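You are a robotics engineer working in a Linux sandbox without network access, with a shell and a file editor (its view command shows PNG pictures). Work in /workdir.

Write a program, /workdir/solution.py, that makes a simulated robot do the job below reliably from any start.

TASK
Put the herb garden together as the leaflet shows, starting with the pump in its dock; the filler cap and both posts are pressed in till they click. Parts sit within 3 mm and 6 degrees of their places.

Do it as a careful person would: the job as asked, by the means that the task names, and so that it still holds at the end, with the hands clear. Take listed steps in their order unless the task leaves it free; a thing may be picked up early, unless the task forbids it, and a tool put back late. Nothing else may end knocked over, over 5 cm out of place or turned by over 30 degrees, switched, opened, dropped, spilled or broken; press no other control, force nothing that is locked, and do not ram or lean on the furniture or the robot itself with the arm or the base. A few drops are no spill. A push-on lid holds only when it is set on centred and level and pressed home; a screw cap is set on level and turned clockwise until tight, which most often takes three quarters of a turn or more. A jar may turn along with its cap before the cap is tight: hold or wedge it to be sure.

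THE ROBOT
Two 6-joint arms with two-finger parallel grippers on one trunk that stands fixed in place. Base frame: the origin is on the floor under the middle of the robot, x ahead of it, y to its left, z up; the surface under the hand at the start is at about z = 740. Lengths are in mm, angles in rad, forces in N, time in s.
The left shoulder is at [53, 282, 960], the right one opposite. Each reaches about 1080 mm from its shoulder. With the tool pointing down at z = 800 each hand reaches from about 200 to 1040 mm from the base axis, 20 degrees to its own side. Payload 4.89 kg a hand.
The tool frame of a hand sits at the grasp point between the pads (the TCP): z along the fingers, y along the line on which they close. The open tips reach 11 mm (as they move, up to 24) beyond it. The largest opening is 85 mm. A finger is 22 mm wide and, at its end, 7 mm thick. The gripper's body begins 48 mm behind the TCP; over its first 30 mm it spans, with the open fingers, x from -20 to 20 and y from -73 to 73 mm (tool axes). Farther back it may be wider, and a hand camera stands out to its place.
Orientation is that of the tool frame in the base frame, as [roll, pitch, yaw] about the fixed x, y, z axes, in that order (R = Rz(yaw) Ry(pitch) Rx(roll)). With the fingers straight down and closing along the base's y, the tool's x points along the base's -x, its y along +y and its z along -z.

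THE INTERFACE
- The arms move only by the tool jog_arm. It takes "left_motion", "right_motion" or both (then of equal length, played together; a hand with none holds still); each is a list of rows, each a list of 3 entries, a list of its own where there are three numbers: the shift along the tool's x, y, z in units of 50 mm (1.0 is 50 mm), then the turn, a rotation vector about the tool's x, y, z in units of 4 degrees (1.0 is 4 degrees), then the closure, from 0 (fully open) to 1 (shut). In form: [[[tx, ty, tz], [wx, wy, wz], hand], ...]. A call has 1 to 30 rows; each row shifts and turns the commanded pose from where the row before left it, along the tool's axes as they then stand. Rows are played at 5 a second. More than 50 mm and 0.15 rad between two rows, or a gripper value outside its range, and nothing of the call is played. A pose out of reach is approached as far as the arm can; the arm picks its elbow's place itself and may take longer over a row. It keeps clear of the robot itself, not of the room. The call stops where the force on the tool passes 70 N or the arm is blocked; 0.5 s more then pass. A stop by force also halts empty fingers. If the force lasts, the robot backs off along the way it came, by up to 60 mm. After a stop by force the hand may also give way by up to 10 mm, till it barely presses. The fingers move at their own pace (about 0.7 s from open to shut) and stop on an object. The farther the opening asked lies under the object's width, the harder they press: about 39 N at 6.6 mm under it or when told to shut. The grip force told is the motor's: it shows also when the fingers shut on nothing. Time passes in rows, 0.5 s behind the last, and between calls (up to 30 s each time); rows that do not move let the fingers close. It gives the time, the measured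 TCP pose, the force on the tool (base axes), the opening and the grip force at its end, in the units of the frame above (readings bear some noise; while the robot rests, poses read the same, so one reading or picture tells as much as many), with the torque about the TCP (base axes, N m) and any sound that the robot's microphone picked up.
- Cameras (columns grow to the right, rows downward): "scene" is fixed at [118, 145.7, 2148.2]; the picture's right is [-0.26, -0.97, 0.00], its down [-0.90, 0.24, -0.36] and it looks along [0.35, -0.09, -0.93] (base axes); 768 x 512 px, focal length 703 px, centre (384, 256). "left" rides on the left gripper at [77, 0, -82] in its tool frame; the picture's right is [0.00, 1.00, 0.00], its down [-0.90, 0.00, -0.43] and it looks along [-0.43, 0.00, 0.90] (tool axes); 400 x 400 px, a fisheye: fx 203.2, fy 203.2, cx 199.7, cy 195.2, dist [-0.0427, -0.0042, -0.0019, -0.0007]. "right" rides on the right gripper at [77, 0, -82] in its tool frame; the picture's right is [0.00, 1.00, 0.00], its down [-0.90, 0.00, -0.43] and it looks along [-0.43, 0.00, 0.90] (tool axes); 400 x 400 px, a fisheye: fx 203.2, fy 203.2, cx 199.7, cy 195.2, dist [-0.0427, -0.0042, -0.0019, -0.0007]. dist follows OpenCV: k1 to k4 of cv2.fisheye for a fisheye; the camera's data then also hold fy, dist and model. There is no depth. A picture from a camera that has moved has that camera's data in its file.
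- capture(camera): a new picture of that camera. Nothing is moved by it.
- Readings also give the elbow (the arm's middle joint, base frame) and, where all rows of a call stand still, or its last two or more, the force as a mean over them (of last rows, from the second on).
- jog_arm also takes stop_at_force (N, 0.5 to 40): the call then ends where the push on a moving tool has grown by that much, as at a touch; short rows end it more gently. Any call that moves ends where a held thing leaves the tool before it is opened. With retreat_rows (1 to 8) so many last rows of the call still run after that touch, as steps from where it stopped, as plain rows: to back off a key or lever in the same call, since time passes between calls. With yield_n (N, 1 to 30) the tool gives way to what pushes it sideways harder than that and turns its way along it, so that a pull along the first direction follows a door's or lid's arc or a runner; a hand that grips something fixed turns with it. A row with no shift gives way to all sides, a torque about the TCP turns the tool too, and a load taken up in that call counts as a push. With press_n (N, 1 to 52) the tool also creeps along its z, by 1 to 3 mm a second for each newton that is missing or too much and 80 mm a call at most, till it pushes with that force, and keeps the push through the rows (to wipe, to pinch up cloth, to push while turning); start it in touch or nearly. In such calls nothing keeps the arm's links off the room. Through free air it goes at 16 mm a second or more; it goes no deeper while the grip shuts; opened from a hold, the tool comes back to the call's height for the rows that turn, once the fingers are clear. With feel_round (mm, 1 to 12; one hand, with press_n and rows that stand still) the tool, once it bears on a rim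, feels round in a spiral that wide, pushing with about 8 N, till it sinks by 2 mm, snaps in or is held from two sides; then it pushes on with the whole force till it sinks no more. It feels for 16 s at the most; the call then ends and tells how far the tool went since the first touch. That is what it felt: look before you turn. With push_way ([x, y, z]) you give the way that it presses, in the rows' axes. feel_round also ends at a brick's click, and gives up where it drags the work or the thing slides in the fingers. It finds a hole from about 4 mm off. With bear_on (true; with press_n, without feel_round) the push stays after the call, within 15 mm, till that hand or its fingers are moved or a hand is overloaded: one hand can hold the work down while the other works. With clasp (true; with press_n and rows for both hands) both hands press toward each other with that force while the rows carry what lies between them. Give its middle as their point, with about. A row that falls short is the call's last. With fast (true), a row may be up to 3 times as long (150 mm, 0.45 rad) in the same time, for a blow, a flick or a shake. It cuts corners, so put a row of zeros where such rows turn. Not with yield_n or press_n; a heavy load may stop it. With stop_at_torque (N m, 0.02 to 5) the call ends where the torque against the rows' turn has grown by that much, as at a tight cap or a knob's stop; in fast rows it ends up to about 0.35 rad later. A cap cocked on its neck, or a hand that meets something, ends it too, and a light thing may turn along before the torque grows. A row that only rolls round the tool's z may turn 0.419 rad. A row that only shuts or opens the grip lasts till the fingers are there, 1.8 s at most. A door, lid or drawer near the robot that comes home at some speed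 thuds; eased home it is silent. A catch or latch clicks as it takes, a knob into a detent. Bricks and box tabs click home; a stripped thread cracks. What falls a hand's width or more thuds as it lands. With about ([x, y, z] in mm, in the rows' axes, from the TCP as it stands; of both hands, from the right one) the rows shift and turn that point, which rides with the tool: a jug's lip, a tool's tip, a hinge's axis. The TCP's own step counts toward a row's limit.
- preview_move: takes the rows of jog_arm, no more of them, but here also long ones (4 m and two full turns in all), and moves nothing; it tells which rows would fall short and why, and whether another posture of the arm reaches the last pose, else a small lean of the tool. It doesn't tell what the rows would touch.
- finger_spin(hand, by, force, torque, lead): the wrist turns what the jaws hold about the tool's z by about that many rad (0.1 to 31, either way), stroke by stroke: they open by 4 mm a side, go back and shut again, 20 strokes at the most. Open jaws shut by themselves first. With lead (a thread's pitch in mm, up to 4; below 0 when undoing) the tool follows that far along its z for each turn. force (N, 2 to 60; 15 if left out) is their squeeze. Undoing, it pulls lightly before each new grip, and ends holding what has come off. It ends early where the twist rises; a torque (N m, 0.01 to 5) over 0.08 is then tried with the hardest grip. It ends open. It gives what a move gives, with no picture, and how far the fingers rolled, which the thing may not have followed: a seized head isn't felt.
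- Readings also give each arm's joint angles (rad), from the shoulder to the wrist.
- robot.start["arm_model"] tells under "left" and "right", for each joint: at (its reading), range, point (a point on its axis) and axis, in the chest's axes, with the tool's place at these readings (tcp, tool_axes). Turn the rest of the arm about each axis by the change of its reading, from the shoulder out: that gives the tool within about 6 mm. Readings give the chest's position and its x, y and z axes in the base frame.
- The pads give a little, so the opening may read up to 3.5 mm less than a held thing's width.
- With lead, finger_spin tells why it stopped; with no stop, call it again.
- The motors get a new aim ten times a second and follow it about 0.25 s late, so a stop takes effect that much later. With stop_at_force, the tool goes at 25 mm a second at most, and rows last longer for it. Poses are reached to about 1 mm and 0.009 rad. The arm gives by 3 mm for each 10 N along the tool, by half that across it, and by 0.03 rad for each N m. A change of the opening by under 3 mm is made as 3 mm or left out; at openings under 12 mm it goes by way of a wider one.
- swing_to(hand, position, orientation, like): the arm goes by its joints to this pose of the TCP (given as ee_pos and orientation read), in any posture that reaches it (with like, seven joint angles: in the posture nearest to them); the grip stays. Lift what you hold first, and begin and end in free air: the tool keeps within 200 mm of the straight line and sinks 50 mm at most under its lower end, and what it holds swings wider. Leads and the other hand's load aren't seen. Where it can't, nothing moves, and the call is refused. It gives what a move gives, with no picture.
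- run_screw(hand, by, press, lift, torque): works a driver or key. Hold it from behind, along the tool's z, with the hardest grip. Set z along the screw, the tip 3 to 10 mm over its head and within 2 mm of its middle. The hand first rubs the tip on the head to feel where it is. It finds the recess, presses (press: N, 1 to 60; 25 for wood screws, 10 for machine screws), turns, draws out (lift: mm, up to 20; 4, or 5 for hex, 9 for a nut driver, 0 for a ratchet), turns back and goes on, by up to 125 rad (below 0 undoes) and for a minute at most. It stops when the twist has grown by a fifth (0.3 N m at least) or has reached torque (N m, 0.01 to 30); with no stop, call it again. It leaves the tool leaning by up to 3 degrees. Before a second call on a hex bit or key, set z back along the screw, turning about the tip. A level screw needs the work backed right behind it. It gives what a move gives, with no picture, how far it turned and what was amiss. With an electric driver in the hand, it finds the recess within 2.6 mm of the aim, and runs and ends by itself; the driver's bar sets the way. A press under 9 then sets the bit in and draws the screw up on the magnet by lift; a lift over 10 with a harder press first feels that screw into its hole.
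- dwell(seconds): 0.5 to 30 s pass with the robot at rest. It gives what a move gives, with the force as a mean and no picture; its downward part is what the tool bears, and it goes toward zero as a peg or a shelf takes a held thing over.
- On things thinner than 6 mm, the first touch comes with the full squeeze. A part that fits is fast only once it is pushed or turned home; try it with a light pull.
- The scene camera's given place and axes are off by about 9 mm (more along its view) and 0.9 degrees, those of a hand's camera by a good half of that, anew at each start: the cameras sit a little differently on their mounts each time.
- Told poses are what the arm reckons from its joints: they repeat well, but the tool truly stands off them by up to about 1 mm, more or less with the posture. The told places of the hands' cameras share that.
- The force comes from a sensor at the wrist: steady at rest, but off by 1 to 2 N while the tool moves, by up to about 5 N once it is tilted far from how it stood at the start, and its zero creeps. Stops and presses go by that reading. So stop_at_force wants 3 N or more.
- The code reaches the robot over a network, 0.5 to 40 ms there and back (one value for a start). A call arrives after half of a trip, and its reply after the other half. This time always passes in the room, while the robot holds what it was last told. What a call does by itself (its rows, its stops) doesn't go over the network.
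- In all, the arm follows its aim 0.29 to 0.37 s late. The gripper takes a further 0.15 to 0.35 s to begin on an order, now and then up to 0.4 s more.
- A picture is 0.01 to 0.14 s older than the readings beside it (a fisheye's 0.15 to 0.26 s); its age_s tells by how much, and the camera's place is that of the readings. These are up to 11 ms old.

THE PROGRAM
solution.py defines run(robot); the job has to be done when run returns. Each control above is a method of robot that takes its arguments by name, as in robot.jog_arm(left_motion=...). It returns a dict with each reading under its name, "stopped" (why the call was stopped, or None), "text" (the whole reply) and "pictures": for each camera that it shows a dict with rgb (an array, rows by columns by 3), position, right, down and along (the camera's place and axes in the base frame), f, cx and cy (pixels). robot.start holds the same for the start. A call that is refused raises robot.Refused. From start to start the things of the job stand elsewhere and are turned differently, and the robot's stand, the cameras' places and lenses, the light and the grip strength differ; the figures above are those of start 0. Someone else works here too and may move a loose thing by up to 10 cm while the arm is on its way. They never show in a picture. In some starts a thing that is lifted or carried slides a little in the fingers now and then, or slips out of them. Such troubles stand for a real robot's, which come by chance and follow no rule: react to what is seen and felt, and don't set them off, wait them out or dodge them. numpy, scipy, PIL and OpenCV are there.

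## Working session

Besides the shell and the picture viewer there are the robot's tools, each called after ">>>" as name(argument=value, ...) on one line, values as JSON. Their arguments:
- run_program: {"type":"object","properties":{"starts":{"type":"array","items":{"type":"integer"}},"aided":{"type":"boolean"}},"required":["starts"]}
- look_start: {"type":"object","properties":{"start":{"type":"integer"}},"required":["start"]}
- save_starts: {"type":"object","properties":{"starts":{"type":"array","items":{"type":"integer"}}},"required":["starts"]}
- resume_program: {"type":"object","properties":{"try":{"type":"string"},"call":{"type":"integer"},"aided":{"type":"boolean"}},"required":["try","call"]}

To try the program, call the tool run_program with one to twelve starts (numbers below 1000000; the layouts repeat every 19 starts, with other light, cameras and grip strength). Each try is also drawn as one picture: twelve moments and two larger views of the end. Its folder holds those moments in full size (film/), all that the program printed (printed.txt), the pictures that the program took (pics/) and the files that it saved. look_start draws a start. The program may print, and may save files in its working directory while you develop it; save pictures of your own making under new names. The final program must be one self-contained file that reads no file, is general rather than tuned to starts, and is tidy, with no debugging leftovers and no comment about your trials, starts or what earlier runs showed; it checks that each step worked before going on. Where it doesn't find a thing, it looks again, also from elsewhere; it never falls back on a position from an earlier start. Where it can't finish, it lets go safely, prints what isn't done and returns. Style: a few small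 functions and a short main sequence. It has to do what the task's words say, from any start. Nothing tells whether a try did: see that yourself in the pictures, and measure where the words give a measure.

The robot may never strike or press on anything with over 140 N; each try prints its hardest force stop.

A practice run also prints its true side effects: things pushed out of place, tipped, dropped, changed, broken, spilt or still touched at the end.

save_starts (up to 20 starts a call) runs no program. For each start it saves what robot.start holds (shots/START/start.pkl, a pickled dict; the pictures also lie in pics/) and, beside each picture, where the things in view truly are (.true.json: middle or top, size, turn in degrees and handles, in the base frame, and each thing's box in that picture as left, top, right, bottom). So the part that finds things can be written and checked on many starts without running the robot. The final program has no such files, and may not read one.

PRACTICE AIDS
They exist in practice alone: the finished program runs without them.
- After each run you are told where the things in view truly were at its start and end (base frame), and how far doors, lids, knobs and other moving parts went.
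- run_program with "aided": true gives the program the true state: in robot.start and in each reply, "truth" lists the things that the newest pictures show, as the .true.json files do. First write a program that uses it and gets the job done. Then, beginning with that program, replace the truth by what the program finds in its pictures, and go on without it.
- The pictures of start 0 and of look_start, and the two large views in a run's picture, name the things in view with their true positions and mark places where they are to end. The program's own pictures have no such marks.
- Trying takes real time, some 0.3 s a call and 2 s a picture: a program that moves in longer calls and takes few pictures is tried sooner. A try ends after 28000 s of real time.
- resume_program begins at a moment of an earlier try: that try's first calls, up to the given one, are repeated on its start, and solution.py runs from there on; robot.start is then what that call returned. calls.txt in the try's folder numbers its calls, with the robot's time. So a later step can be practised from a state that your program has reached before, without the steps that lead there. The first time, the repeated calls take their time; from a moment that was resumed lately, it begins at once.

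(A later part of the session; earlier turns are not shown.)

```bash
cd /workdir && cat src/d_kit.py src/e_search.py
```

```text
# ---------------------------------------------------------------- the kit

TABLE, TRAY = 740, 744
ANY_TURN, HALF_TURN = np.arange(0, 360, 10), np.array([0, 180])
ANY_WAY = UPRIGHT, LYING, INVERTED = frame(pitch=[0, 90, 180])
LEANING = frame(roll=48)  # a flat part that is let go like this settles upright


@dataclass(eq=False)
class Grip:
    """Where a part can be held."""
    tips: float                 # the height of the finger tips on it or, between its ends, how far they stay from its axis
    width: float                # between the fingers
    yaws: tuple = (0,)          # besides the turns that leave the part as it was
    at: tuple = (0, 0)          # its x and y
    ends: bool = False          # whether it is held by its two ends
    doubt: float = 0            # the cost of its being less sure than others


@dataclass(eq=False)
class Kind:
    """A kind of part, described in a frame at the middle of its foot."""
    name: str
    shape: np.ndarray           # what the cameras look for
    bodies: list                # what the hands keep clear of: x, y, half length, half width, height, corner radius
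    grip: Grip = None
    turns: np.ndarray = None    # the turns that leave the part as it was
    entry: float = 0            # how deep it goes into its seat
    play: float = 0             # a touch up to this far above the seat means that it went in
    push: float = 0             # the force, in N, with which it is pushed home
    clicks: bool = False
    righting: list = ()         # other grips, for when it has fallen over or stands in a tight place
    rests: list = (UPRIGHT,)    # how it can be put down on the table, the best way first
    holders: list = ()          # where parts may stand in it
    holes: list = ()            # the places and radii at which parts may sink into it
    hollow: float = 0           # how far things may reach into it from below

    @property
    def round(self):
        return self.turns is ANY_TURN

    @property
    def grips(self):
        return [self.grip, *self.righting]

    @property
    def colour(self):
        return BLACK if self.shape[0, 9] == GREY else self.shape[0, 9]

    @property
    def height(self):
        return max(body[4] for body in self.bodies)

    @property
    def size(self):
        return abs(self.shape[:, :2]).max()


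@dataclass(eq=False)
class Step:
    """A step of the leaflet: a part goes into its seat on the base."""
    kind: Kind
    base: Kind
    place: np.ndarray   # of the mate, in the base's frame
    mate: np.ndarray    # the shape that takes the part
    height: float       # of the seated part's foot in the mate's frame
    looks: Kind = None  # the part as it shows in its seat

    def __post_init__(self):
        self.looks = self.looks or self.kind


@dataclass(eq=False)
class Thing:
    kind: Kind
    pose: np.ndarray
    step: Step = None           # the step that it has done
    lost: np.ndarray = None     # while its pose is not known: where to look for it
    examined: bool = False      # whether it has just been seen closely from all sides
    stuck: int = 0              # how often there was no way to take it
    tried: list = field(default_factory=list)  # the tool poses in which it was to be taken

    @property
    def fallen(self):
        return bool(self.pose[2, 2] < 0.7)

    @property
    def shape(self):
        """What shows of it."""
        return (self.step.looks if self.step else self.kind).shape

    @property
    def points(self):
        return carry(self.pose, self.shape[:, :3])

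    def opening(self, grip):
        """The opening of fingers that are clear of it."""
        return 10 + max(grip.width, 2 * self.kind.size * (self.fallen and self.kind.round))


def round_body(radius, height, x=0, y=0):
    return x, y, radius, radius, height, radius


def walls(length, width, height, x=0, y=0):
    return [body for side in (-1, 1) for body in ((x, y + side * (width / 2 - 1.5), length / 2, 1.5, height, 0),
                                                  (x + side * (length / 2 - 1.5), y, 1.5, width / 2, height, 0))]


def tray(places, radius, height):
    bodies = [(0, 0, 170, 140, 4, 0), *walls(340, 280, 11)] + [round_body(radius, height, *place) for place in places]
    return Kind('tray', block(BLUE, 340, 280, 0, 11), bodies, holders=[frame(*place, TRAY - TABLE) for place in places])


def bore(radius, top):
    return turned(GREEN, (top - 2.5, radius), (top, radius), hole=True)


CELLS = [(x, 22) for x in (-84, -28, 28, 84)]
SOCKETS = [(-134, 22), (134, 22)]
FLOAT_HOLE, FILLER_HOLE, DOCK = (-100, -36), (100, -36), (127, 13)
HOLES = [(cell, 19.3) for cell in CELLS] + [(FLOAT_HOLE, 7.1), (FILLER_HOLE, 12.8)]
PLATE = block(GREEN, 309.6, 132, 9.5, 12)
DOCK_RIM = np.vstack([block(BLUE, 47, 36.3, 7, 16), block(BLUE, 42.5, 32, 7, 16, hole=True)])
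NOZZLE = turned(BLUE, (38, 5), (50, 5))
COLLAR = (36.5, 22.7), (37.5, 22.7), (45.2, 18.5)
MOUTH = turned(BLACK, (47.3, 15.5), (47.4, 15.5), screen=(47.2, 1000))
BASKET_TOP = np.vstack([turned(BLACK, *COLLAR), MOUTH])
TUBE = turned(PALE, *((z, 8) for z in np.linspace(0, 152, 7)), screen=(162, 5))
TANK_RIM = frame(z=67) @ np.diag([153, 64, 1, 1])
TANK_FLOOR = np.c_[np.transpose(combinations(np.linspace(-145, 95, 25), np.linspace(-58, 58, 12))), [7] * 300]
PINS = np.vstack([turned(DARK, (164, 4), (178, 4), at=(x, 0)) for x, _ in SOCKETS])
FACES_OF_BAR = np.vstack([block(DARK, 200, 14, 15.9, 16, screen=(8, 1000), density=3),
                          block(BLUE, 205, 6, 0, 0.1, hole=True, screen=(8, 1000), density=3)]
                         + [turned(WHITE, (z, 5.4), (z + 1, 5.4), at=(x, 0), hole=True, screen=(8, 1000))
                            for x, _ in SOCKETS for z in (0, 15)])

ROOM = Kind('table and freezer', None, [(0, 0, 600, 600, TABLE, 0), (855, 190, 300, 410, 1640, 0)])
LEAFLET = Kind('leaflet', block(WHITE, 421, 2, 0, 300, at=(0, 1)), [(0, 50, 213, 51, 305, 0)])
PARKED = Kind('resting arm', None, [(0, 0, 110, 110, 450, 110)])
TRAYS = {'left': tray([(x, 107) for x in (10, 75, 135)], 12, 32), 'right': tray([(x, 0) for x in (-120, -40, 40, 120)], 15, 12)}
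TANK = Kind('tank', np.vstack([block(WHITE, 310, 131.4, 0, 67), block(DARK, 36, 47, 7, 16, at=DOCK)]),
            [(0, 0, 155, 66, 7, 0), *walls(37, 48, 16, *DOCK), *walls(310, 132, 67)])
PUMP = Kind('pump', np.vstack([block(GREY, 38.6, 28.6, 0.7, 37.3, density=2.5), NOZZLE]),
            [(0, 0, 20, 15, 38, 0), round_body(5, 50)], Grip(26, 40, [90]), HALF_TURN, entry=10, play=5.5,
            righting=[Grip(14, 40, [90]), Grip(26, 40, [90]), Grip(14, 30), Grip(26, 30),
                      Grip(39.2, 10, range(0, 180, 15), doubt=50), Grip(7.5, 38, range(0, 180, 10), ends=True, doubt=15)],
            rests=[UPRIGHT, LYING, LYING @ frame(yaw=90)])
DECK = Kind('deck', np.vstack([PLATE] + [turned(GREEN, (9.5, r), (12, r), at=at, hole=True) for at, r in HOLES]),
            [(0, 0, 155, 66, 12, 0), (0, -26, 30, 6, 32, 0)] + [round_body(12.5, 30, *at) for at in SOCKETS],
            Grip(16, 12, (0, 180), at=(0, -26)), np.array([0]), entry=9, play=3.5, holes=HOLES[:4])
BASKET = Kind('basket', np.vstack([turned(BLACK, *COLLAR, core=(30, 17.5)), MOUTH,
                                   turned(BLACK, (0, 13), (33, 17.5), screen=(37, 22.7), core=(37, 19.5))]),
              [round_body(21, 37), round_body(19, 47.5)], Grip(39, 38), ANY_TURN,
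              entry=35, play=15, holes=[((0, 0), 15.5)], righting=[Grip(39, 38), Grip(-8, 47.5, ends=True)], rests=ANY_WAY)
PELLET = Kind('pellet', turned(BROWN, (0, 9), (18, 11.3), (37, 13.5), (53.3, 13.3)), [round_body(13.5, 54)],
              Grip(44, 27), ANY_TURN, entry=45, play=20, righting=[Grip(24, 27), Grip(-5, 54, ends=True)], rests=ANY_WAY)
DOME = Kind('dome', turned(PALE, (0, 22.7), (25.6, 22.7), (30.2, 19.3), (35, 9)), [round_body(23, 35)],
            Grip(10, 45), ANY_TURN, entry=20, play=12, push=5, hollow=26,
            righting=[Grip(10, 45), Grip(-8, 35, ends=True)], rests=ANY_WAY)
CAP = Kind('filler cap', np.vstack([turned(BLUE, (7, 17), (9.5, 17), screen=(25, 9)), turned(BLUE, (9.5, 9), (25, 9))]),
           [round_body(17, 9.5), round_body(9, 25)], Grip(13, 18), ANY_TURN,
           entry=7, play=5, push=35, clicks=True, righting=[Grip(11, 18), Grip(-5, 25, ends=True)], rests=ANY_WAY)
FLOAT = Kind('float stick', np.vstack([turned(WHITE, (0, 6.5), (44, 6.5), screen=(48, 11.5)),
                                       turned(WHITE, (46, 11), (50, 11), screen=(75, 8))]
                                      + 3 * [turned(RED, (50, 7), (81, 7), screen=(48, 11))]),
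             [round_body(11, 50), round_body(7, 81)], Grip(60, 14), ANY_TURN,
             entry=46, play=20, righting=[Grip(55, 14), Grip(62, 14), Grip(18, 13), Grip(0, 13)], rests=[LYING])
POST = Kind('post', np.vstack([TUBE[TUBE[:, 2] > 0], turned(DARK, (152, 4.5), (166, 4.5), screen=(150, 8))]),
            [round_body(8, 166)], Grip(125, 16), ANY_TURN,
            entry=18, play=12, push=35, clicks=True, righting=[Grip(tips, 16) for tips in (20, 45, 70, 95, 120)], rests=[LYING])
BAR = Kind('light bar', np.vstack([block(WHITE, 304, 40, 0, 16, density=4), FACES_OF_BAR]),
           [(0, 0, 152, 20, 16, 0)], Grip(4, 40), HALF_TURN, entry=14, play=4.5,
           righting=[Grip(5, 16, range(-30, 31, 15), (x, 0), ends=True) for x in (0, -35, 35)], rests=[UPRIGHT, LEANING])

LOOSE_PARTS = {'left': {PUMP: 1, CAP: 1, FLOAT: 1, POST: 2, BAR: 1}, 'right': {BASKET: 4, PELLET: 4, DOME: 4}}

STEPS = [Step(PUMP, TANK, frame(*DOCK, 0, 90), DOCK_RIM, 7, replace(PUMP, shape=np.vstack([block(GREY, 39, 29, 9, 37.3), NOZZLE]))),
         Step(DECK, TANK, frame(), TANK.shape, 60)]
STEPS += [Step(BASKET, DECK, frame(*cell), bore(19.3, 12), -23, replace(BASKET, shape=BASKET_TOP)) for cell in CELLS]
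STEPS += [Step(PELLET, DECK, frame(*cell, -23), BASKET_TOP, 3, replace(PELLET, shape=turned(WARM, (45, 13.3), (51, 13.8))))
          for cell in CELLS]
STEPS += [Step(DOME, DECK, frame(*cell, -23), turned(BLACK, *COLLAR), 38.3) for cell in CELLS]
STEPS += [Step(CAP, DECK, frame(*FILLER_HOLE), bore(12.8, 12), 5), Step(FLOAT, DECK, frame(*FLOAT_HOLE), bore(7.1, 12), -33.5)]
STEPS += [Step(POST, DECK, frame(*socket), bore(8.35, 29.4), 12) for socket in SOCKETS[::-1]]
STEPS += [Step(BAR, DECK, frame(0, 22), PINS, 164)]
# ---------------------------------------------------------------- searching

SEEN, SURE = 0.42, 0.6  # the matches from which a part counts as seen, and as seen beyond doubt


def slack(kind, shift, height=0, tilt=0):
    """How far each of a pose's numbers may be off for such a part."""
    yaw = 0 if kind.round else max(shift / 2, tilt)
    return np.array([shift, shift, height, yaw, tilt, tilt])


def score(shape, pose, views):
    return match(shape, pose[None], views)[0]


def verify(thing, views):
    """Takes the thing for lost unless it shows at its place."""
    pose = fit(thing.shape, thing.pose, views, slack(thing.kind, 2))
    if gap(pose, thing.pose) > 4 or max(score(thing.shape, pose, [view]) for view in views) < SEEN:
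        thing.step, thing.lost = None, thing.pose


def middle(kind, pose):
    return (pose @ frame(z=kind.height / 2))[:3, 3]


def offset(kind, pose, goal):
    """How far the part is from the goal, at its farthest point."""
    points = kind.shape[:, :3] * ((0, 0, 1) if kind.round else 1)
    return norm(carry(goal @ frame(yaw=kind.turns), points) - carry(pose, points), axis=-1).max(-1).min()


def over_hole(points, thing):
    local = carry(inv(thing.pose), points)
    return np.any([norm(local[..., :2] - at, axis=-1) < radius for at, radius in thing.kind.holes], 0)


def apart(kind, pose, things, share=0.15):
    """Whether a part at this pose would stay out of the things, with that share of its thickness."""
    core = carry(pose, UP * np.linspace([0.3 * kind.height], [0.7 * kind.height], 5).clip(kind.hollow))
    things = [thing for thing in things if not (thing.step and over_hole(core, thing).any())]
    return not things or clearances(things, core).min() > share * min(kind.size, kind.height / 2)


def search(kind, views, around, span, count=1, things=(), holders=()):
    """Up to count poses, within the span (x, y) of the given one or in the holders, at which such a part stands level."""
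    step = 12 if kind.size > 100 else 5
    turn = np.degrees(step / kind.size)
    turns = [0] if kind.round else np.arange(-(30 // turn), 30 // turn + 1) * turn
    x, y, yaw = combinations(*(np.arange(-half, half + 1, step) for half in span), turns)
    seeds = peaks(kind.shape, frame(x, y) @ around @ frame(yaw=yaw), views, 0.7 * step + 1, 2 * count + 3, kind.size + 10)
    poses = [fit(kind.shape, climb(kind.shape, pose, views, slack(kind, step / 2)), views, slack(kind, 3, 3 * (kind.size < 100)))
             for pose in [*seeds, *holders]]
    found = []
    for pose in sorted(poses, key=lambda pose: -score(kind.shape, pose, views) - 0.15 * any(gap(pose, at) < 6 for at in holders)):
        if score(kind.shape, pose, views) > SEEN and apart(kind, pose, [*things, *found], 0.4):
            found.append(Thing(kind, pose))
    return found[:count]


def ground(points, things):
    """The height of the table, a large part or a seated one under each of the points."""
    corner = points.reshape(-1, 3).min(0)
    x, y, _ = np.moveaxis(((points - corner) / 3).round().astype(int), -1, 0)
    grid = corner + 3 * np.stack(np.indices((x.max() + 1, y.max() + 1, 1)), -1)[:, :, 0]
    heights = np.full(grid.shape[:2], float(TABLE))
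    for thing in [thing for thing in things if thing.pose[2, 2] > 0.98 and (thing.step or not thing.kind.round)]:
        local, solid = carry(inv(thing.pose), grid), ~over_hole(grid, thing)
        for body in thing.kind.bodies:
            under = solid & (beside(local, body) < 0)
            heights[under] = heights[under].clip(thing.pose[2, 3] + body[4])
    return heights[x, y]


def resting(kind, poses, things):
    """The poses, raised or lowered till the part just touches the ground."""
    points = carry(poses, np.vstack([thinned(kind.shape, 60 + 20000 // len(poses))[:, :3], kind.hollow * UP]))
    return raised(poses, (ground(points, things) - points[..., 2]).max(1))


def centred(kind, poses):
    """The poses of parts that have their middle at the given ones."""
    return poses @ frame(z=-kind.height / 2)


def scatter(kind, around, span, things, count):
    """Random poses in which a part that fell near the given one may have come to rest: standing, lying or leaning."""
    x, y, yaw = RANDOM.normal(size=(3, count)) * np.array([[span], [span], [15 if kind.size > 100 else 180]])
    tilt = np.choose(RANDOM.integers(6, size=count), [0, 90, 90, 180, *RANDOM.random((2, count)) * [[90], [180]]])
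    toward = RANDOM.choice(kind.turns if kind.round else [0, 90, 180, 270], count)
    poses = frame(*middle(kind, around)) @ frame(x, y, 0, numbers(around)[3] + yaw + toward, tilt) @ frame(yaw=-toward)
    poses = np.vstack([resting(kind, some, things) for some in np.array_split(centred(kind, poses), count // 6000)])
    return poses[poses[:, 2, 3] < TABLE + 250]


def turned_over(kind, pose):
    """Other poses about the same middle, in which the part may look much the same."""
    if not kind.round:
        centre = frame(z=kind.bodies[0][4] / 2)
        sides = frame(yaw=(0, 0, 0, 90, 180, 270), pitch=(0, 180, 90, 90, 90, 90))[:, None] @ frame(yaw=(0, 90))
        return pose @ centre @ np.vstack([*sides, frame(yaw=(30, 60, 120, 150))]) @ inv(centre)
    swung = frame(yaw=range(45, 360, 45)) @ frame(0, 0, 0, *numbers(pose)[3:])
    return centred(kind, frame(*middle(kind, pose)) @ np.vstack([swung, ANY_WAY]))


def likeliest(found):
    return max(found, key=lambda entry: entry[0])


@cache
def lying(kind):
    """The tilt at which a round part lies on a table."""
    tilts = np.arange(60, 121)
    return tilts[carry(centred(kind, frame(pitch=tilts)), kind.shape[:, :3])[..., 2].min(1).argmax()]


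def settled(kind, pose):
    """The pose turned about the part's middle to the nearest way in which it rests on a level surface."""
    if kind.round:
        x, y, _ = axis = pose[:3, 2]
        tilt = min((0, lying(kind), 180), key=lambda tilt: abs(tilt - angle(axis, UP)))
        return centred(kind, frame(*middle(kind, pose), np.degrees(np.arctan2(y, x)), tilt))
    lowest, turn = pose[:3, abs(pose[2, :3]).argmax()], frame()
    turn[:3, :3] = Rotation.align_vectors(UP * np.sign(lowest[2]), lowest)[0].as_matrix()
    return frame(*middle(kind, pose)) @ turn @ frame(*-middle(kind, pose)) @ pose


def refine(kind, pose, views):
    """Matches and poses of a part that is roughly at the pose and may be tilted; a settled pose is favoured."""
    rough = climb(kind.shape, pose, views, slack(kind, 5, 5, 500 / max(kind.size, kind.height / 2, 40)))
    found = [(rough, -0.07), (fit(kind.shape, rough, views, slack(kind, 3, 3, 4)), 0)]
    level = settled(kind, rough)
    if angle(level[:3, 2], rough[:3, 2]) < 30:
        turns = (abs(level[2, 2::-1]) > 0.5) * (not kind.round, 1, 1)
        found.append((fit(kind.shape, level, views, 3 * np.r_[1, 1, 1, turns]), 0.06))
    return [(score(kind.shape, pose, views) + bonus, pose) for pose, bonus in found]


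def doubt(kind, pose, things):
    """What is taken off the match of a part that would not rest on anything at this pose, or would not lie flat there."""
    nearby, points = resting(kind, frame(*combinations((-3, 0, 3), (-3, 0, 3))) @ pose, things), carry(pose, kind.shape[:, :3])
    propped = abs(angle(pose[:3, 2], UP) - lying(kind)) < 0.5 and points[:, 2].min() - np.median(ground(points, things)) > 3
    return 0.02 * np.clip(abs(nearby[:, 2, 3] - pose[2, 3]).min() - 2, 0, 8) + 0.07 * propped


def hunt(kind, seeds, seats, views, things):
    """The match and pose of the likeliest part, from rough seeds and from seats that it may have fallen into."""
    def rated(poses):
        found = [entry for pose in poses for entry in refine(kind, pose, views)]
        return [(value - doubt(kind, pose, things), pose) for value, pose in found if value > 0.2 and apart(kind, pose, things)]

    alike = [thing for thing in things if thing.kind.grip and thing.kind.size < 100 and thing.kind.colour == kind.colour]
    tank = next(thing for thing in things if thing.kind is TANK)
    views = [view.without([thing.points for thing in alike], tank.pose @ TANK_RIM) for view in views]
    found = rated(peaks(kind.shape, seeds, views, 5, 20, 12))
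    if found:
        found += rated(turned_over(kind, likeliest(found)[1]))
    found += [entry for looks, seat in seats for entry in refine(looks, seat, views) if offset(kind, entry[1], seat) < 16]
    return likeliest([(0, None), *found])
```

```bash
cd /workdir && cat src/f_bench.py
```

```text
# ---------------------------------------------------------------- the work

PROBES = sorted(zip(*combinations(1.2 * np.arange(-3, 4), 1.2 * np.arange(-2, 3))), key=lambda p: np.hypot(0.8 * p[0], p[1]))[:17]


class Bench:
    """The hands and what they have seen of the work place."""

    def __init__(self, robot):
        self.robot = robot
        self.left, self.right = self.hands = Hand(robot, 'left'), Hand(robot, 'right')
        self.things, self.bases = [], {}
        self.before = None  # the fixed camera's picture from before the present step, once the work place is explored
        self.fresh = False  # whether nothing has been put in since the garden was last looked over

    def obstacles(self, *left_out):
        return [thing for thing in self.things if thing.lost is None and thing not in left_out]

    def hazards(self, *left_out):
        """The obstacles, and the lost things where they may have come to rest: on a seat, or under where they were lost."""
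        things, maybe = self.obstacles(*left_out), []
        for thing in self.things:
            if thing.lost is not None:
                seats = [self.seat(step) for step in self.open_steps()[:1] if step.kind is thing.kind]
                maybe += [Thing(thing.kind, raised(pose, 25)) for pose in [*seats, *resting(thing.kind, thing.lost[None], things)]]
        return things + maybe

    def neighbours(self, thing, within):
        """The loose parts that come that near to the thing."""
        loose = [other for other in self.obstacles(thing) if other.kind.grip and not other.step]
        return [other for other in loose if clearances([other], thing.points) < within]

    def open_steps(self):
        return [step for step in STEPS if not any(thing.step is step for thing in self.things)]

    def mate(self, step):
        return self.bases[step.base].pose @ step.place

    def seat(self, step):
        return raised(self.mate(step), step.height)

    def park(self, hand):
        if gap(hand.aim, hand.rest) > 10:
            hand.move(*route(hand, hand.rest, self.hazards()), hand.rest)

    def travel(self, hand, *stops):
        """Brings the other hand out of the way and this one through the stops."""
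        self.park(self.left if hand is self.right else self.right)
        hand.move(*route(hand, stops[0], self.hazards(hand.held)), *stops)

    def overview(self):
        """A picture of the fixed camera, with both hands out of the way."""
        for hand in self.hands:
            self.park(hand)
        return self.robot.capture(camera='scene')['pictures']['scene']

    def look_from(self, hand, x, y, z, yaw):
        """A view from this place, or from the nearest one toward the hand's rest that is free."""
        poses = frame(*np.linspace((x, y, z), hand.rest[:3, 3], 30).T, yaw) @ DOWN
        hand.opening = 85
        self.travel(hand, poses[np.argmin(risk(hand, poses, 85, self.obstacles(), 10).clip(12))])
        return hand.look()

    def look_at(self, hand, spot, distance, side=UP, like=DOWN):
        hand.opening = 85
        self.travel(hand, viewpoint(hand, spot, distance, side, like, self.hazards()))
        return hand.look()

    def look_around(self, spot, distance, screens=()):
        """Views of the spot from three sides, by the nearer hand, and steeper where the screens are in the way."""
        hand, views = self.left if spot[1] > self.bases[ROOM].pose[1, 3] else self.right, []
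        for yaw in RANDOM.uniform(-30, 30) + np.array([60, 180, 300]):
            sides = frame(yaw=yaw, pitch=(28, 16, 4))[:, :3, 2]
            sights = spot + sides[:, None] * np.arange(25, 120, 4)[:, None]
            room = clearances(screens, sights).min(1) if screens else np.zeros(3)
            views.append(self.look_at(hand, spot, distance, sides[np.argmax(room.clip(None, 16) + (4, 2, 0))]))
        return views

    def locate(self, hand, kind, shape, pose, tool):
        """The pose of a shape that is expected at the given one, from a close view; None where it is not there."""
        size, points = abs(shape[:, :2]).max(), carry(pose, shape[:, :3])
        view = self.look_at(hand, np.r_[points.mean(0)[:2], points[:, 2].max()], max(125, 1.3 * size), like=tool)
        long_part = shape is kind.shape and size > 100
        found = fit(shape, pose, [view], slack(kind, 2, 2 * long_part, 1 * long_part))
        return found if score(shape, found, [view]) > SEEN else None

    # ------------------------------------------------------------ taking stock

    def calibrate(self, hand, thing, height):
        """Finds how the camera really sits on the hand, from views of a large part."""
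        spots = [(thing.pose @ frame(along))[:2, 3] for along in (60, 0, -60)]
        yaws, mount = (-100, 5, 100) if hand is self.left else (-90, 15, 110), hand.mount
        views = [self.look_from(hand, *spot, height, yaw) for spot, yaw in zip(spots, yaws)]
        views.append(self.look_from(hand, *spots[1], height + 100, -20 * hand.out))
        pose = fit(thing.kind.shape, thing.pose, views, slack(thing.kind, 8), (6, 6, 10, 0.6, 0.6, 0.6), (14, 9, 6, 4, 2.5, 1.5, 1.5))
        if score(thing.kind.shape, pose, views) < SEEN:
            hand.mount = mount
            raise Trouble(f'the {hand.side} camera does not see the {thing.kind.name} clearly')
        thing.pose = pose
        return views

    def survey(self, hand, x, y):
        """Finds the tray near this place and the parts on and about it."""
        height, wanted, views = 1010 if hand is self.left else 950, LOOSE_PARTS[hand.side], []
        for spots in ([(-110, -30, 0), (0, -10, 60), (90, -30, -25)], [(110, 20, 20), (-20, 50, -60), (-170, 30, 30)]):
            views += [self.look_from(hand, x + dx, y + hand.out * dy, height, hand.out * yaw) for dx, dy, yaw in spots]
            trays, found = search(TRAYS[hand.side], views, frame(x, y, TABLE), (120, 120)), []
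            holders = [tray.pose @ place for tray in trays for place in tray.kind.holders]
            for kind, count in wanted.items():
                found += search(kind, views, frame(x, y, TRAY), (260, 210), count, self.things + found, holders * kind.round)
            if trays and sum(score(thing.kind.shape, thing.pose, views) > SURE for thing in found) == sum(wanted.values()):
                break
        for thing in found:
            on_tray = all(beside(carry(inv(tray.pose), thing.pose[None, :3, 3]), tray.kind.bodies[0]) < 0 for tray in trays)
            thing.pose[2, 3] = TRAY if on_tray else TABLE
            thing.pose = fit(thing.kind.shape, thing.pose, views, slack(thing.kind, 3))
        for kind, count in wanted.items():
            missing = count - sum(thing.kind is kind for thing in found)
            found += [Thing(kind, frame(x, y, TRAY), lost=frame(x, y, TRAY)) for _ in range(missing)]
        self.things += found + trays

    def explore(self):
        """Finds the tank and the deck, calibrates both cameras on them and surveys the trays."""
        self.right.move(self.right.rest)
        views = []
        for x, y in ((700, 150), (820, 250), (600, 50), (600, 350)):
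            self.left.move(frame(x, y, 1060) @ DOWN)
            views.append(self.left.look())
            decks = search(DECK, views, frame(780, 250, TRAY), (220, 250))
            tanks = search(TANK, views, frame(820, 0, TABLE, -90), (220, 220))
            if decks and tanks:
                break
        else:
            raise Trouble('the tank or the deck was not found')
        behind = tanks[0].pose @ frame(0, 183, roll=-27.5)
        tank, deck, room, leaflet = self.things = [*tanks, *decks, Thing(ROOM, raised(tanks[0].pose, -TABLE)), Thing(LEAFLET, behind)]
        self.bases = {thing.kind: thing for thing in self.things}
        self.calibrate(self.left, deck, 870)
        tank.pose = fit(TANK.shape, tank.pose, views, slack(TANK, 8), reaches=(9, 6, 4, 2.5))
        room.pose = raised(tank.pose, -TABLE)
        self.left.gains = balance(views, carry(tank.pose, TANK_FLOOR))
        self.survey(self.left, *deck.pose[:2, 3] + (0, 140))
        views = self.calibrate(self.right, tank, 890)
        self.right.gains = balance(views, carry(tank.pose, TANK_FLOOR))
        leaflet.pose = fit(LEAFLET.shape, climb(LEAFLET.shape, behind, views, np.array([35, 35, 0, 4, 2, 1])), views, slack(LEAFLET, 6, 0, 2))
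        self.survey(self.right, *tank.pose[:2, 3] + (-20, -330))
        self.before = self.overview()

    def inspect(self):
        """Finds the garden anew and checks that the parts on top are still in their seats."""
        seated = [thing for thing in self.things if thing.step]
        base = self.bases[DECK if self.bases[DECK].step else TANK]
        outline = Kind(base.kind.name, PLATE if base.step else TANK.shape, base.kind.bodies)
        views = self.look_around(base.pose[:3, 3], 280)
        found = search(outline, views, base.pose, (120, 120), holders=[base.pose])
        if not found:
            if any(thing.kind.size > 100 for thing in self.things if thing.lost is not None):
                return  # a large part may be covering it
            raise Trouble(f'the {base.kind.name} was not found')
        shift = found[0].pose @ inv(base.pose)
        for thing in [self.bases[TANK], *seated]:
            thing.pose = shift @ thing.pose
        for thing in seated:
            if thing.kind in (PUMP, DOME) and thing.step.base is base.kind:  # the other parts sit too deep to be knocked out
                verify(thing, views)

    def examine(self, kind, pose, seats):
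        """The match and pose of a part that seems to be at about this pose, from close views, which also check its neighbours."""
        others = self.obstacles()
        self.things.append(Thing(kind, pose))
        try:
            views = self.look_around(middle(kind, pose), max(150, 1.4 * kind.size, kind.height), others)
        finally:
            self.things.pop()
        for other in self.neighbours(Thing(kind, pose), 30):
            if other.kind.size < 100 and not other.examined:
                verify(other, views)
        others = self.obstacles()
        return hunt(kind, np.vstack([[pose], scatter(kind, pose, 9, others, 18000)]), seats, views, others)

    def leads(self, thing):
        """The poses near which a lost thing may be, by what has changed on the table."""
        spots = changes(self.before, self.overview(), TRAY + 30)
        x, y, _ = carry(inv(self.bases[ROOM].pose), spots).T
        shifts = (spots - middle(thing.kind, thing.lost))[(abs(x) < 620) & (abs(y) < 300)]
        return [frame(*shift) @ thing.lost for shift in sorted(shifts, key=norm)[:3]]

    def find(self, thing):
        """Looks for a lost thing: where something has changed, about where it was lost and about where it last stood."""
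        kind, others, best = thing.kind, self.obstacles(), (SEEN, None)
        seats = [(kind, thing.pose)] + [(step.looks, self.seat(step)) for step in self.open_steps() if step.kind is kind]
        searches = [(near, 50, 260) for near in [*self.leads(thing), thing.lost]] + [(thing.lost, 140, 400), (thing.pose, 140, 400)]
        for near, span, distance in searches:
            views = self.look_around(np.r_[middle(kind, near)[:2], TRAY + 30], distance)
            value, pose = hunt(kind, scatter(kind, near, span, others, 60000), seats, views, others)
            if value > 0.8 * SEEN:
                best = likeliest([best, self.examine(kind, pose, seats)])
            if best[0] > SURE:
                break
        if best[1] is None:
            raise Trouble(f'the {kind.name} was not found')
        thing.pose, thing.lost, thing.examined = best[1], None, True

    def find_all(self):
        while lost := [thing for thing in self.things if thing.lost is not None]:
            self.find(lost[0])

    def take_stock(self):
        if self.before:
            self.inspect()
        else:
            self.explore()
        self.find_all()
        self.fresh = True

    # ------------------------------------------------------------ handling

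    def take(self, thing, way):
        """Grips the thing and lifts it."""
        kind, hand, grasp = thing.kind, way.hand, way.grasp
        pose = self.locate(hand, kind, kind.shape, thing.pose, thing.pose @ grasp)
        if pose is not None and gap(pose, thing.pose) < 6:
            thing.pose = pose
        elif not thing.examined:
            thing.lost = thing.pose
            raise Trouble(f'the {kind.name} is not where it was')
        tool = thing.pose @ grasp
        thing.tried.append(tool)
        hand.opening = opening = thing.opening(way.grip)
        above = withdrawn(tool, headroom(thing, tool, opening))
        self.travel(hand, raised(above, 20), above)
        thing.lost, thing.examined = thing.pose, False
        if hand.creep(tool, 4, 5) and gap(hand.pose, tool) > 3:
            raise Trouble(f'the fingers met something beside the {kind.name}')
        hand.grip(0)
        if not 0.7 * way.grip.width < hand.width < opening - 5:
            raise Trouble(f'the fingers did not get the {kind.name}')
        x, _, z, _, pitch, _ = numbers(inv(hand.pose) @ tool)
        hand.held, hand.hold, hand.span = thing, frame(x, 0, z, pitch=pitch) @ inv(grasp), hand.width
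        thing.lost = None
        hand.move(overhead(hand.aim, kind))

    def lower(self, hand, target, play):
        """Lowers what is held to the target; where it lands on a rim, tries again a little aside."""
        kind, heading = hand.held.kind, frame(yaw=numbers(target)[3])
        height = kind.entry + 8
        for x, y in PROBES:
            aim = frame(*(heading @ frame(x, y))[:3, 3]) @ target
            hand.move(raised(hand.aim, target[2, 3] + height - hand.aim[2, 3]), raised(aim, height))
            error = (aim @ hand.hold - hand.pose @ hand.hold)[:2, 3]
            hand.creep(frame(*error * (norm(error) > 0.5), -7) @ aim, 1.5, 9)
            height = hand.pose[2, 3] - target[2, 3]
            if height < play or hand.clicked:
                return
            height += min(kind.entry, 14) + 2
        raise Trouble(f'the {kind.name} does not go into its seat')

    def put(self, way, goal, into_seat):
        """Sets the held thing down at the goal and lets go; gives the tool's pose there."""
        hand = way.hand
        thing, kind = hand.held, hand.held.kind
        target = release(hand, kind, way.grip, hand.hold, goal, self.obstacles(thing))
        self.travel(hand, overhead(target, kind), raised(target, kind.entry + 15))
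        hand.clicked = False
        self.lower(hand, target, kind.play if into_seat else np.inf)
        if into_seat and kind.clicks and not hand.clicked:
            hand.creep(raised(hand.aim, -20), 1.5, 25)
        thing.pose, thing.tried, hand.held = target @ hand.hold, [], None
        hand.grip(thing.opening(way.grip))
        hand.move(withdrawn(hand.aim, headroom(thing, hand.aim, hand.opening) + 15))
        return target

    def push_home(self, thing, goal):
        """Presses on the thing's top with the shut finger tips, and checks by touch that it is home."""
        kind = thing.kind
        top = np.r_[middle(kind, thing.pose)[:2], goal[2, 3] + kind.height]
        cost, hand, (target,) = touch(self.hands, [top], self.obstacles(thing))
        if cost < BLOCKED:
            hand.opening, hand.clicked = 0, False
            self.travel(hand, raised(target, 40), raised(target, 15))
            hand.creep(raised(target, -5 - kind.push / 2), 1, kind.push)
            home = hand.clicked or abs(hand.pose[2, 3] - target[2, 3]) < 3
            hand.move(raised(target, 40))
        if cost >= BLOCKED or not home:
            thing.lost = thing.pose
            raise Trouble(f'the {kind.name} does not go home')

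    def set_aside(self, thing):
        """Takes away the small part that is most in the way of gripping the thing, and tells whether there was one."""
        least, best = 0.9 * tightness(self.hands, thing, self.obstacles(thing)), None
        for other in self.neighbours(thing, 50):
            cost = tightness(self.hands, thing, self.obstacles(thing, other))
            if cost < least and other.kind.size < 100:
                spots = [spot for rest in other.kind.rests[:2] for spot in self.spots(other, rest)]
                start, *ends = (Site(self.hands, Thing(other.kind, pose), other.kind.grips, self.obstacles(other))
                                for pose in [other.pose, *spots[:6]])
                way = min([Way(), *(plan(start, end) for end in ends)], key=lambda way: way.cost + 50 * (way.grip is not other.kind.grip))
                if way.hand:
                    least, best = cost, (other, way)
        if best:
            self.relay(*best)
        return bool(best)

    def nudge(self, thing):
        """Shifts the thing, or the light bar next to it, to where there is more room, and tells whether there was a way to."""
        least, best = max(BLOCKED, 0.8 * tightness(self.hands, thing, self.obstacles(thing))), None
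        for part in [thing] + [other for other in self.neighbours(thing, 25) if other.kind is BAR]:
            others = self.obstacles(part, thing)
            for pose, points, doubt in nudges(part, self.obstacles(part)):
                cost, hand, tools = touch(self.hands, points, others)
                if cost < BLOCKED:
                    moved = Thing(part.kind, pose)
                    cost += tightness(self.hands, *((moved, others) if part is thing else (thing, others + [moved])))
                    cost += doubt + RANDOM.uniform(0, 40 * (thing.stuck - 1))
                    if cost < least:
                        least, best = cost, (part, pose, hand, tools)
        if best:
            part, pose, hand, (start, _, end) = best
            hand.opening = 0
            self.travel(hand, raised(start, 60), raised(start, 25))
            thing.lost, part.lost = thing.pose, pose
            if hand.creep(start, 1.5, 4):
                hand.play(hand.path([end @ inv(start) @ hand.aim], 6), press_n=4, push_way=list(-hand.aim[2, :3]))
            else:
                hand.creep(end, 4, 5)
            hand.move(raised(hand.aim, 60))
        return bool(best)

    def spots(self, thing, rest):
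        """Free places before the tank where the thing can rest like this."""
        kind, others = thing.kind, self.obstacles(thing)
        x, yaw = combinations((0, -70, 70), (0, 90, 180, 270) if abs(rest[2, 2]) < 0.9 else (0,) if kind.round else (0, 90))
        poses = resting(kind, centred(kind, self.bases[ROOM].pose @ frame(x, -150, TABLE, yaw) @ rest), [])
        return [pose for pose in poses
                if clearances(others, carry(raised(pose, 3), kind.shape[:, :3])).min() > 2 and offset(kind, thing.pose, pose) > 10]

    def next_way(self, thing, goal):
        """The way to the goal or to a free spot from which that is easier, by the usual grip if it will do."""
        kind, others = thing.kind, self.obstacles(thing)
        spots = [self.spots(thing, rest) for rest in kind.rests]
        way = journey(self.hands, thing, goal, spots[:1], [kind.grip], others)
        if way.cost > 120 and kind.righting:
            way = journey(self.hands, thing, goal, spots, kind.grips, others)
        if not way.hand:
            thing.stuck += 1
            if not (self.set_aside(thing) or self.nudge(thing)):
                thing.lost = thing.pose
            raise Trouble(f'no hand could bring the {kind.name} to its seat')
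        return way

    def relay(self, thing, way):
        """Takes the thing to a spot on the table."""
        self.take(thing, way)
        self.put(way, way.goal, False)
        if way.grip is not thing.kind.grip:
            thing.lost = thing.pose
            self.find_all()

    def approach(self, thing, goal):
        """Sets the thing down on the way as often as it takes, and gives the last way, which leads to the goal."""
        for _ in range(5):
            way = self.next_way(thing, goal)
            if way.goal is goal:
                return way
            self.relay(thing, way)
        raise Trouble(f'the {thing.kind.name} could not be turned the right way')

    def bring(self, thing, step):
        """Brings the thing into the step's seat, and tells whether it clicked."""
        kind, goal = thing.kind, self.seat(step)
        way = self.approach(thing, goal)
        hand, tool = way.hand, release(way.hand, kind, way.grip, inv(way.grasp), goal, self.obstacles(thing))
        mate = self.locate(hand, kind, step.mate, self.mate(step), tool)
        if mate is not None:
            goal = raised(mate, step.height)
        elif not self.fresh:
            raise Trouble(f'the seat of the {kind.name} does not show')
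        self.take(thing, way)
        tool = self.put(way, goal, True)
        if not kind.push:
            pose = self.locate(hand, step.looks, step.looks.shape, thing.pose, tool)
            if pose is None or offset(kind, pose, goal) > 4:
                thing.lost = thing.pose
                raise Trouble(f'the {kind.name} does not sit right')
            thing.pose = pose
        return hand.clicked

    def install(self, step):
        """Does one step of the leaflet with the loose part that suits best."""
        kind, goal = step.kind, self.seat(step)
        loose = [thing for thing in self.things if thing.kind is kind and not thing.step]
        thing = min(loose, key=lambda thing: (gap(thing.pose, goal) > 20, thing.stuck, thing.pose[2, 2] > 0.99, thing.pose[0, 3]))
        clicked = offset(kind, thing.pose, goal) > 4 and self.bring(thing, step)
        if kind.push and not clicked:
            self.push_home(thing, goal)
        thing.step, self.fresh = step, False
        if kind is DECK:
            thing.pose = frame(*numbers(thing.pose)[:2], goal[2, 3], numbers(thing.pose)[3])
            self.calibrate(self.right, thing, 900)
        self.before = self.overview()

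    def refuge(self, hand):
        """The tool pose that has the held thing back at its place or, if it did not stand well there, on a free spot."""
        thing, tools = hand.held, hand.held.tried[-1:]
        if thing.pose[2, 2] < 0.99 or thing.pose[2, 3] > TRAY + 20:
            for spot in self.spots(thing, thing.kind.rests[0]):
                tools.extend(spot @ frame(yaw=thing.kind.turns) @ inv(hand.hold))
        costs = risk(hand, np.array(tools), hand.width + 10, self.obstacles(thing))
        return tools[np.argmin([200, *costs[1:]])]

    def let_go(self, hand):
        """Sets down what the hand holds, and gets the hand clear."""
        thing = hand.held
        if thing:
            tool = self.refuge(hand)
            with suppress(Trouble):
                hand.move(overhead(hand.aim, thing.kind))
                self.travel(hand, overhead(tool, thing.kind), raised(tool, thing.kind.entry + 15))
            with suppress(Trouble):
                hand.creep(raised(hand.aim, TABLE - hand.aim[2, 3]), 3, 8)
            thing.lost, hand.held = hand.pose @ hand.hold, None
        if gap(hand.aim, hand.rest) > 10:
            with suppress(Trouble):
                hand.grip(max(hand.opening, hand.width + 10))
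                hand.move(raised(hand.aim, max(60, 900 - hand.aim[2, 3])))


def headroom(thing, tool, opening):
    """How far the tool has to rise for the finger tips to be clear above the thing."""
    top = carry(thing.pose, thing.kind.shape[:, :3] * (1, 1, thing.kind.height / thing.kind.shape[:, 2].max()))[:, 2].max()
    balls = gripper(opening)
    return top + 12 - (carry(tool, balls[:, :3])[:, 2] - balls[:, 3]).min()


def run(robot):
    bench, setbacks = Bench(robot), Counter()
    while setbacks.total() < 30 and setbacks[len(bench.open_steps())] < 8:
        try:
            bench.take_stock()
            for step in bench.open_steps():
                bench.install(step)
            break
        except Trouble as trouble:
            print(f'Looking again, as {trouble}.')
            setbacks[len(bench.open_steps())] += 1
            for hand in bench.hands:
                bench.let_go(hand)
    for hand in bench.hands:
        with suppress(Trouble):
            bench.park(hand)
    for step in bench.open_steps():
        print(f'Not done: the {step.kind.name} is not in its place.')
```

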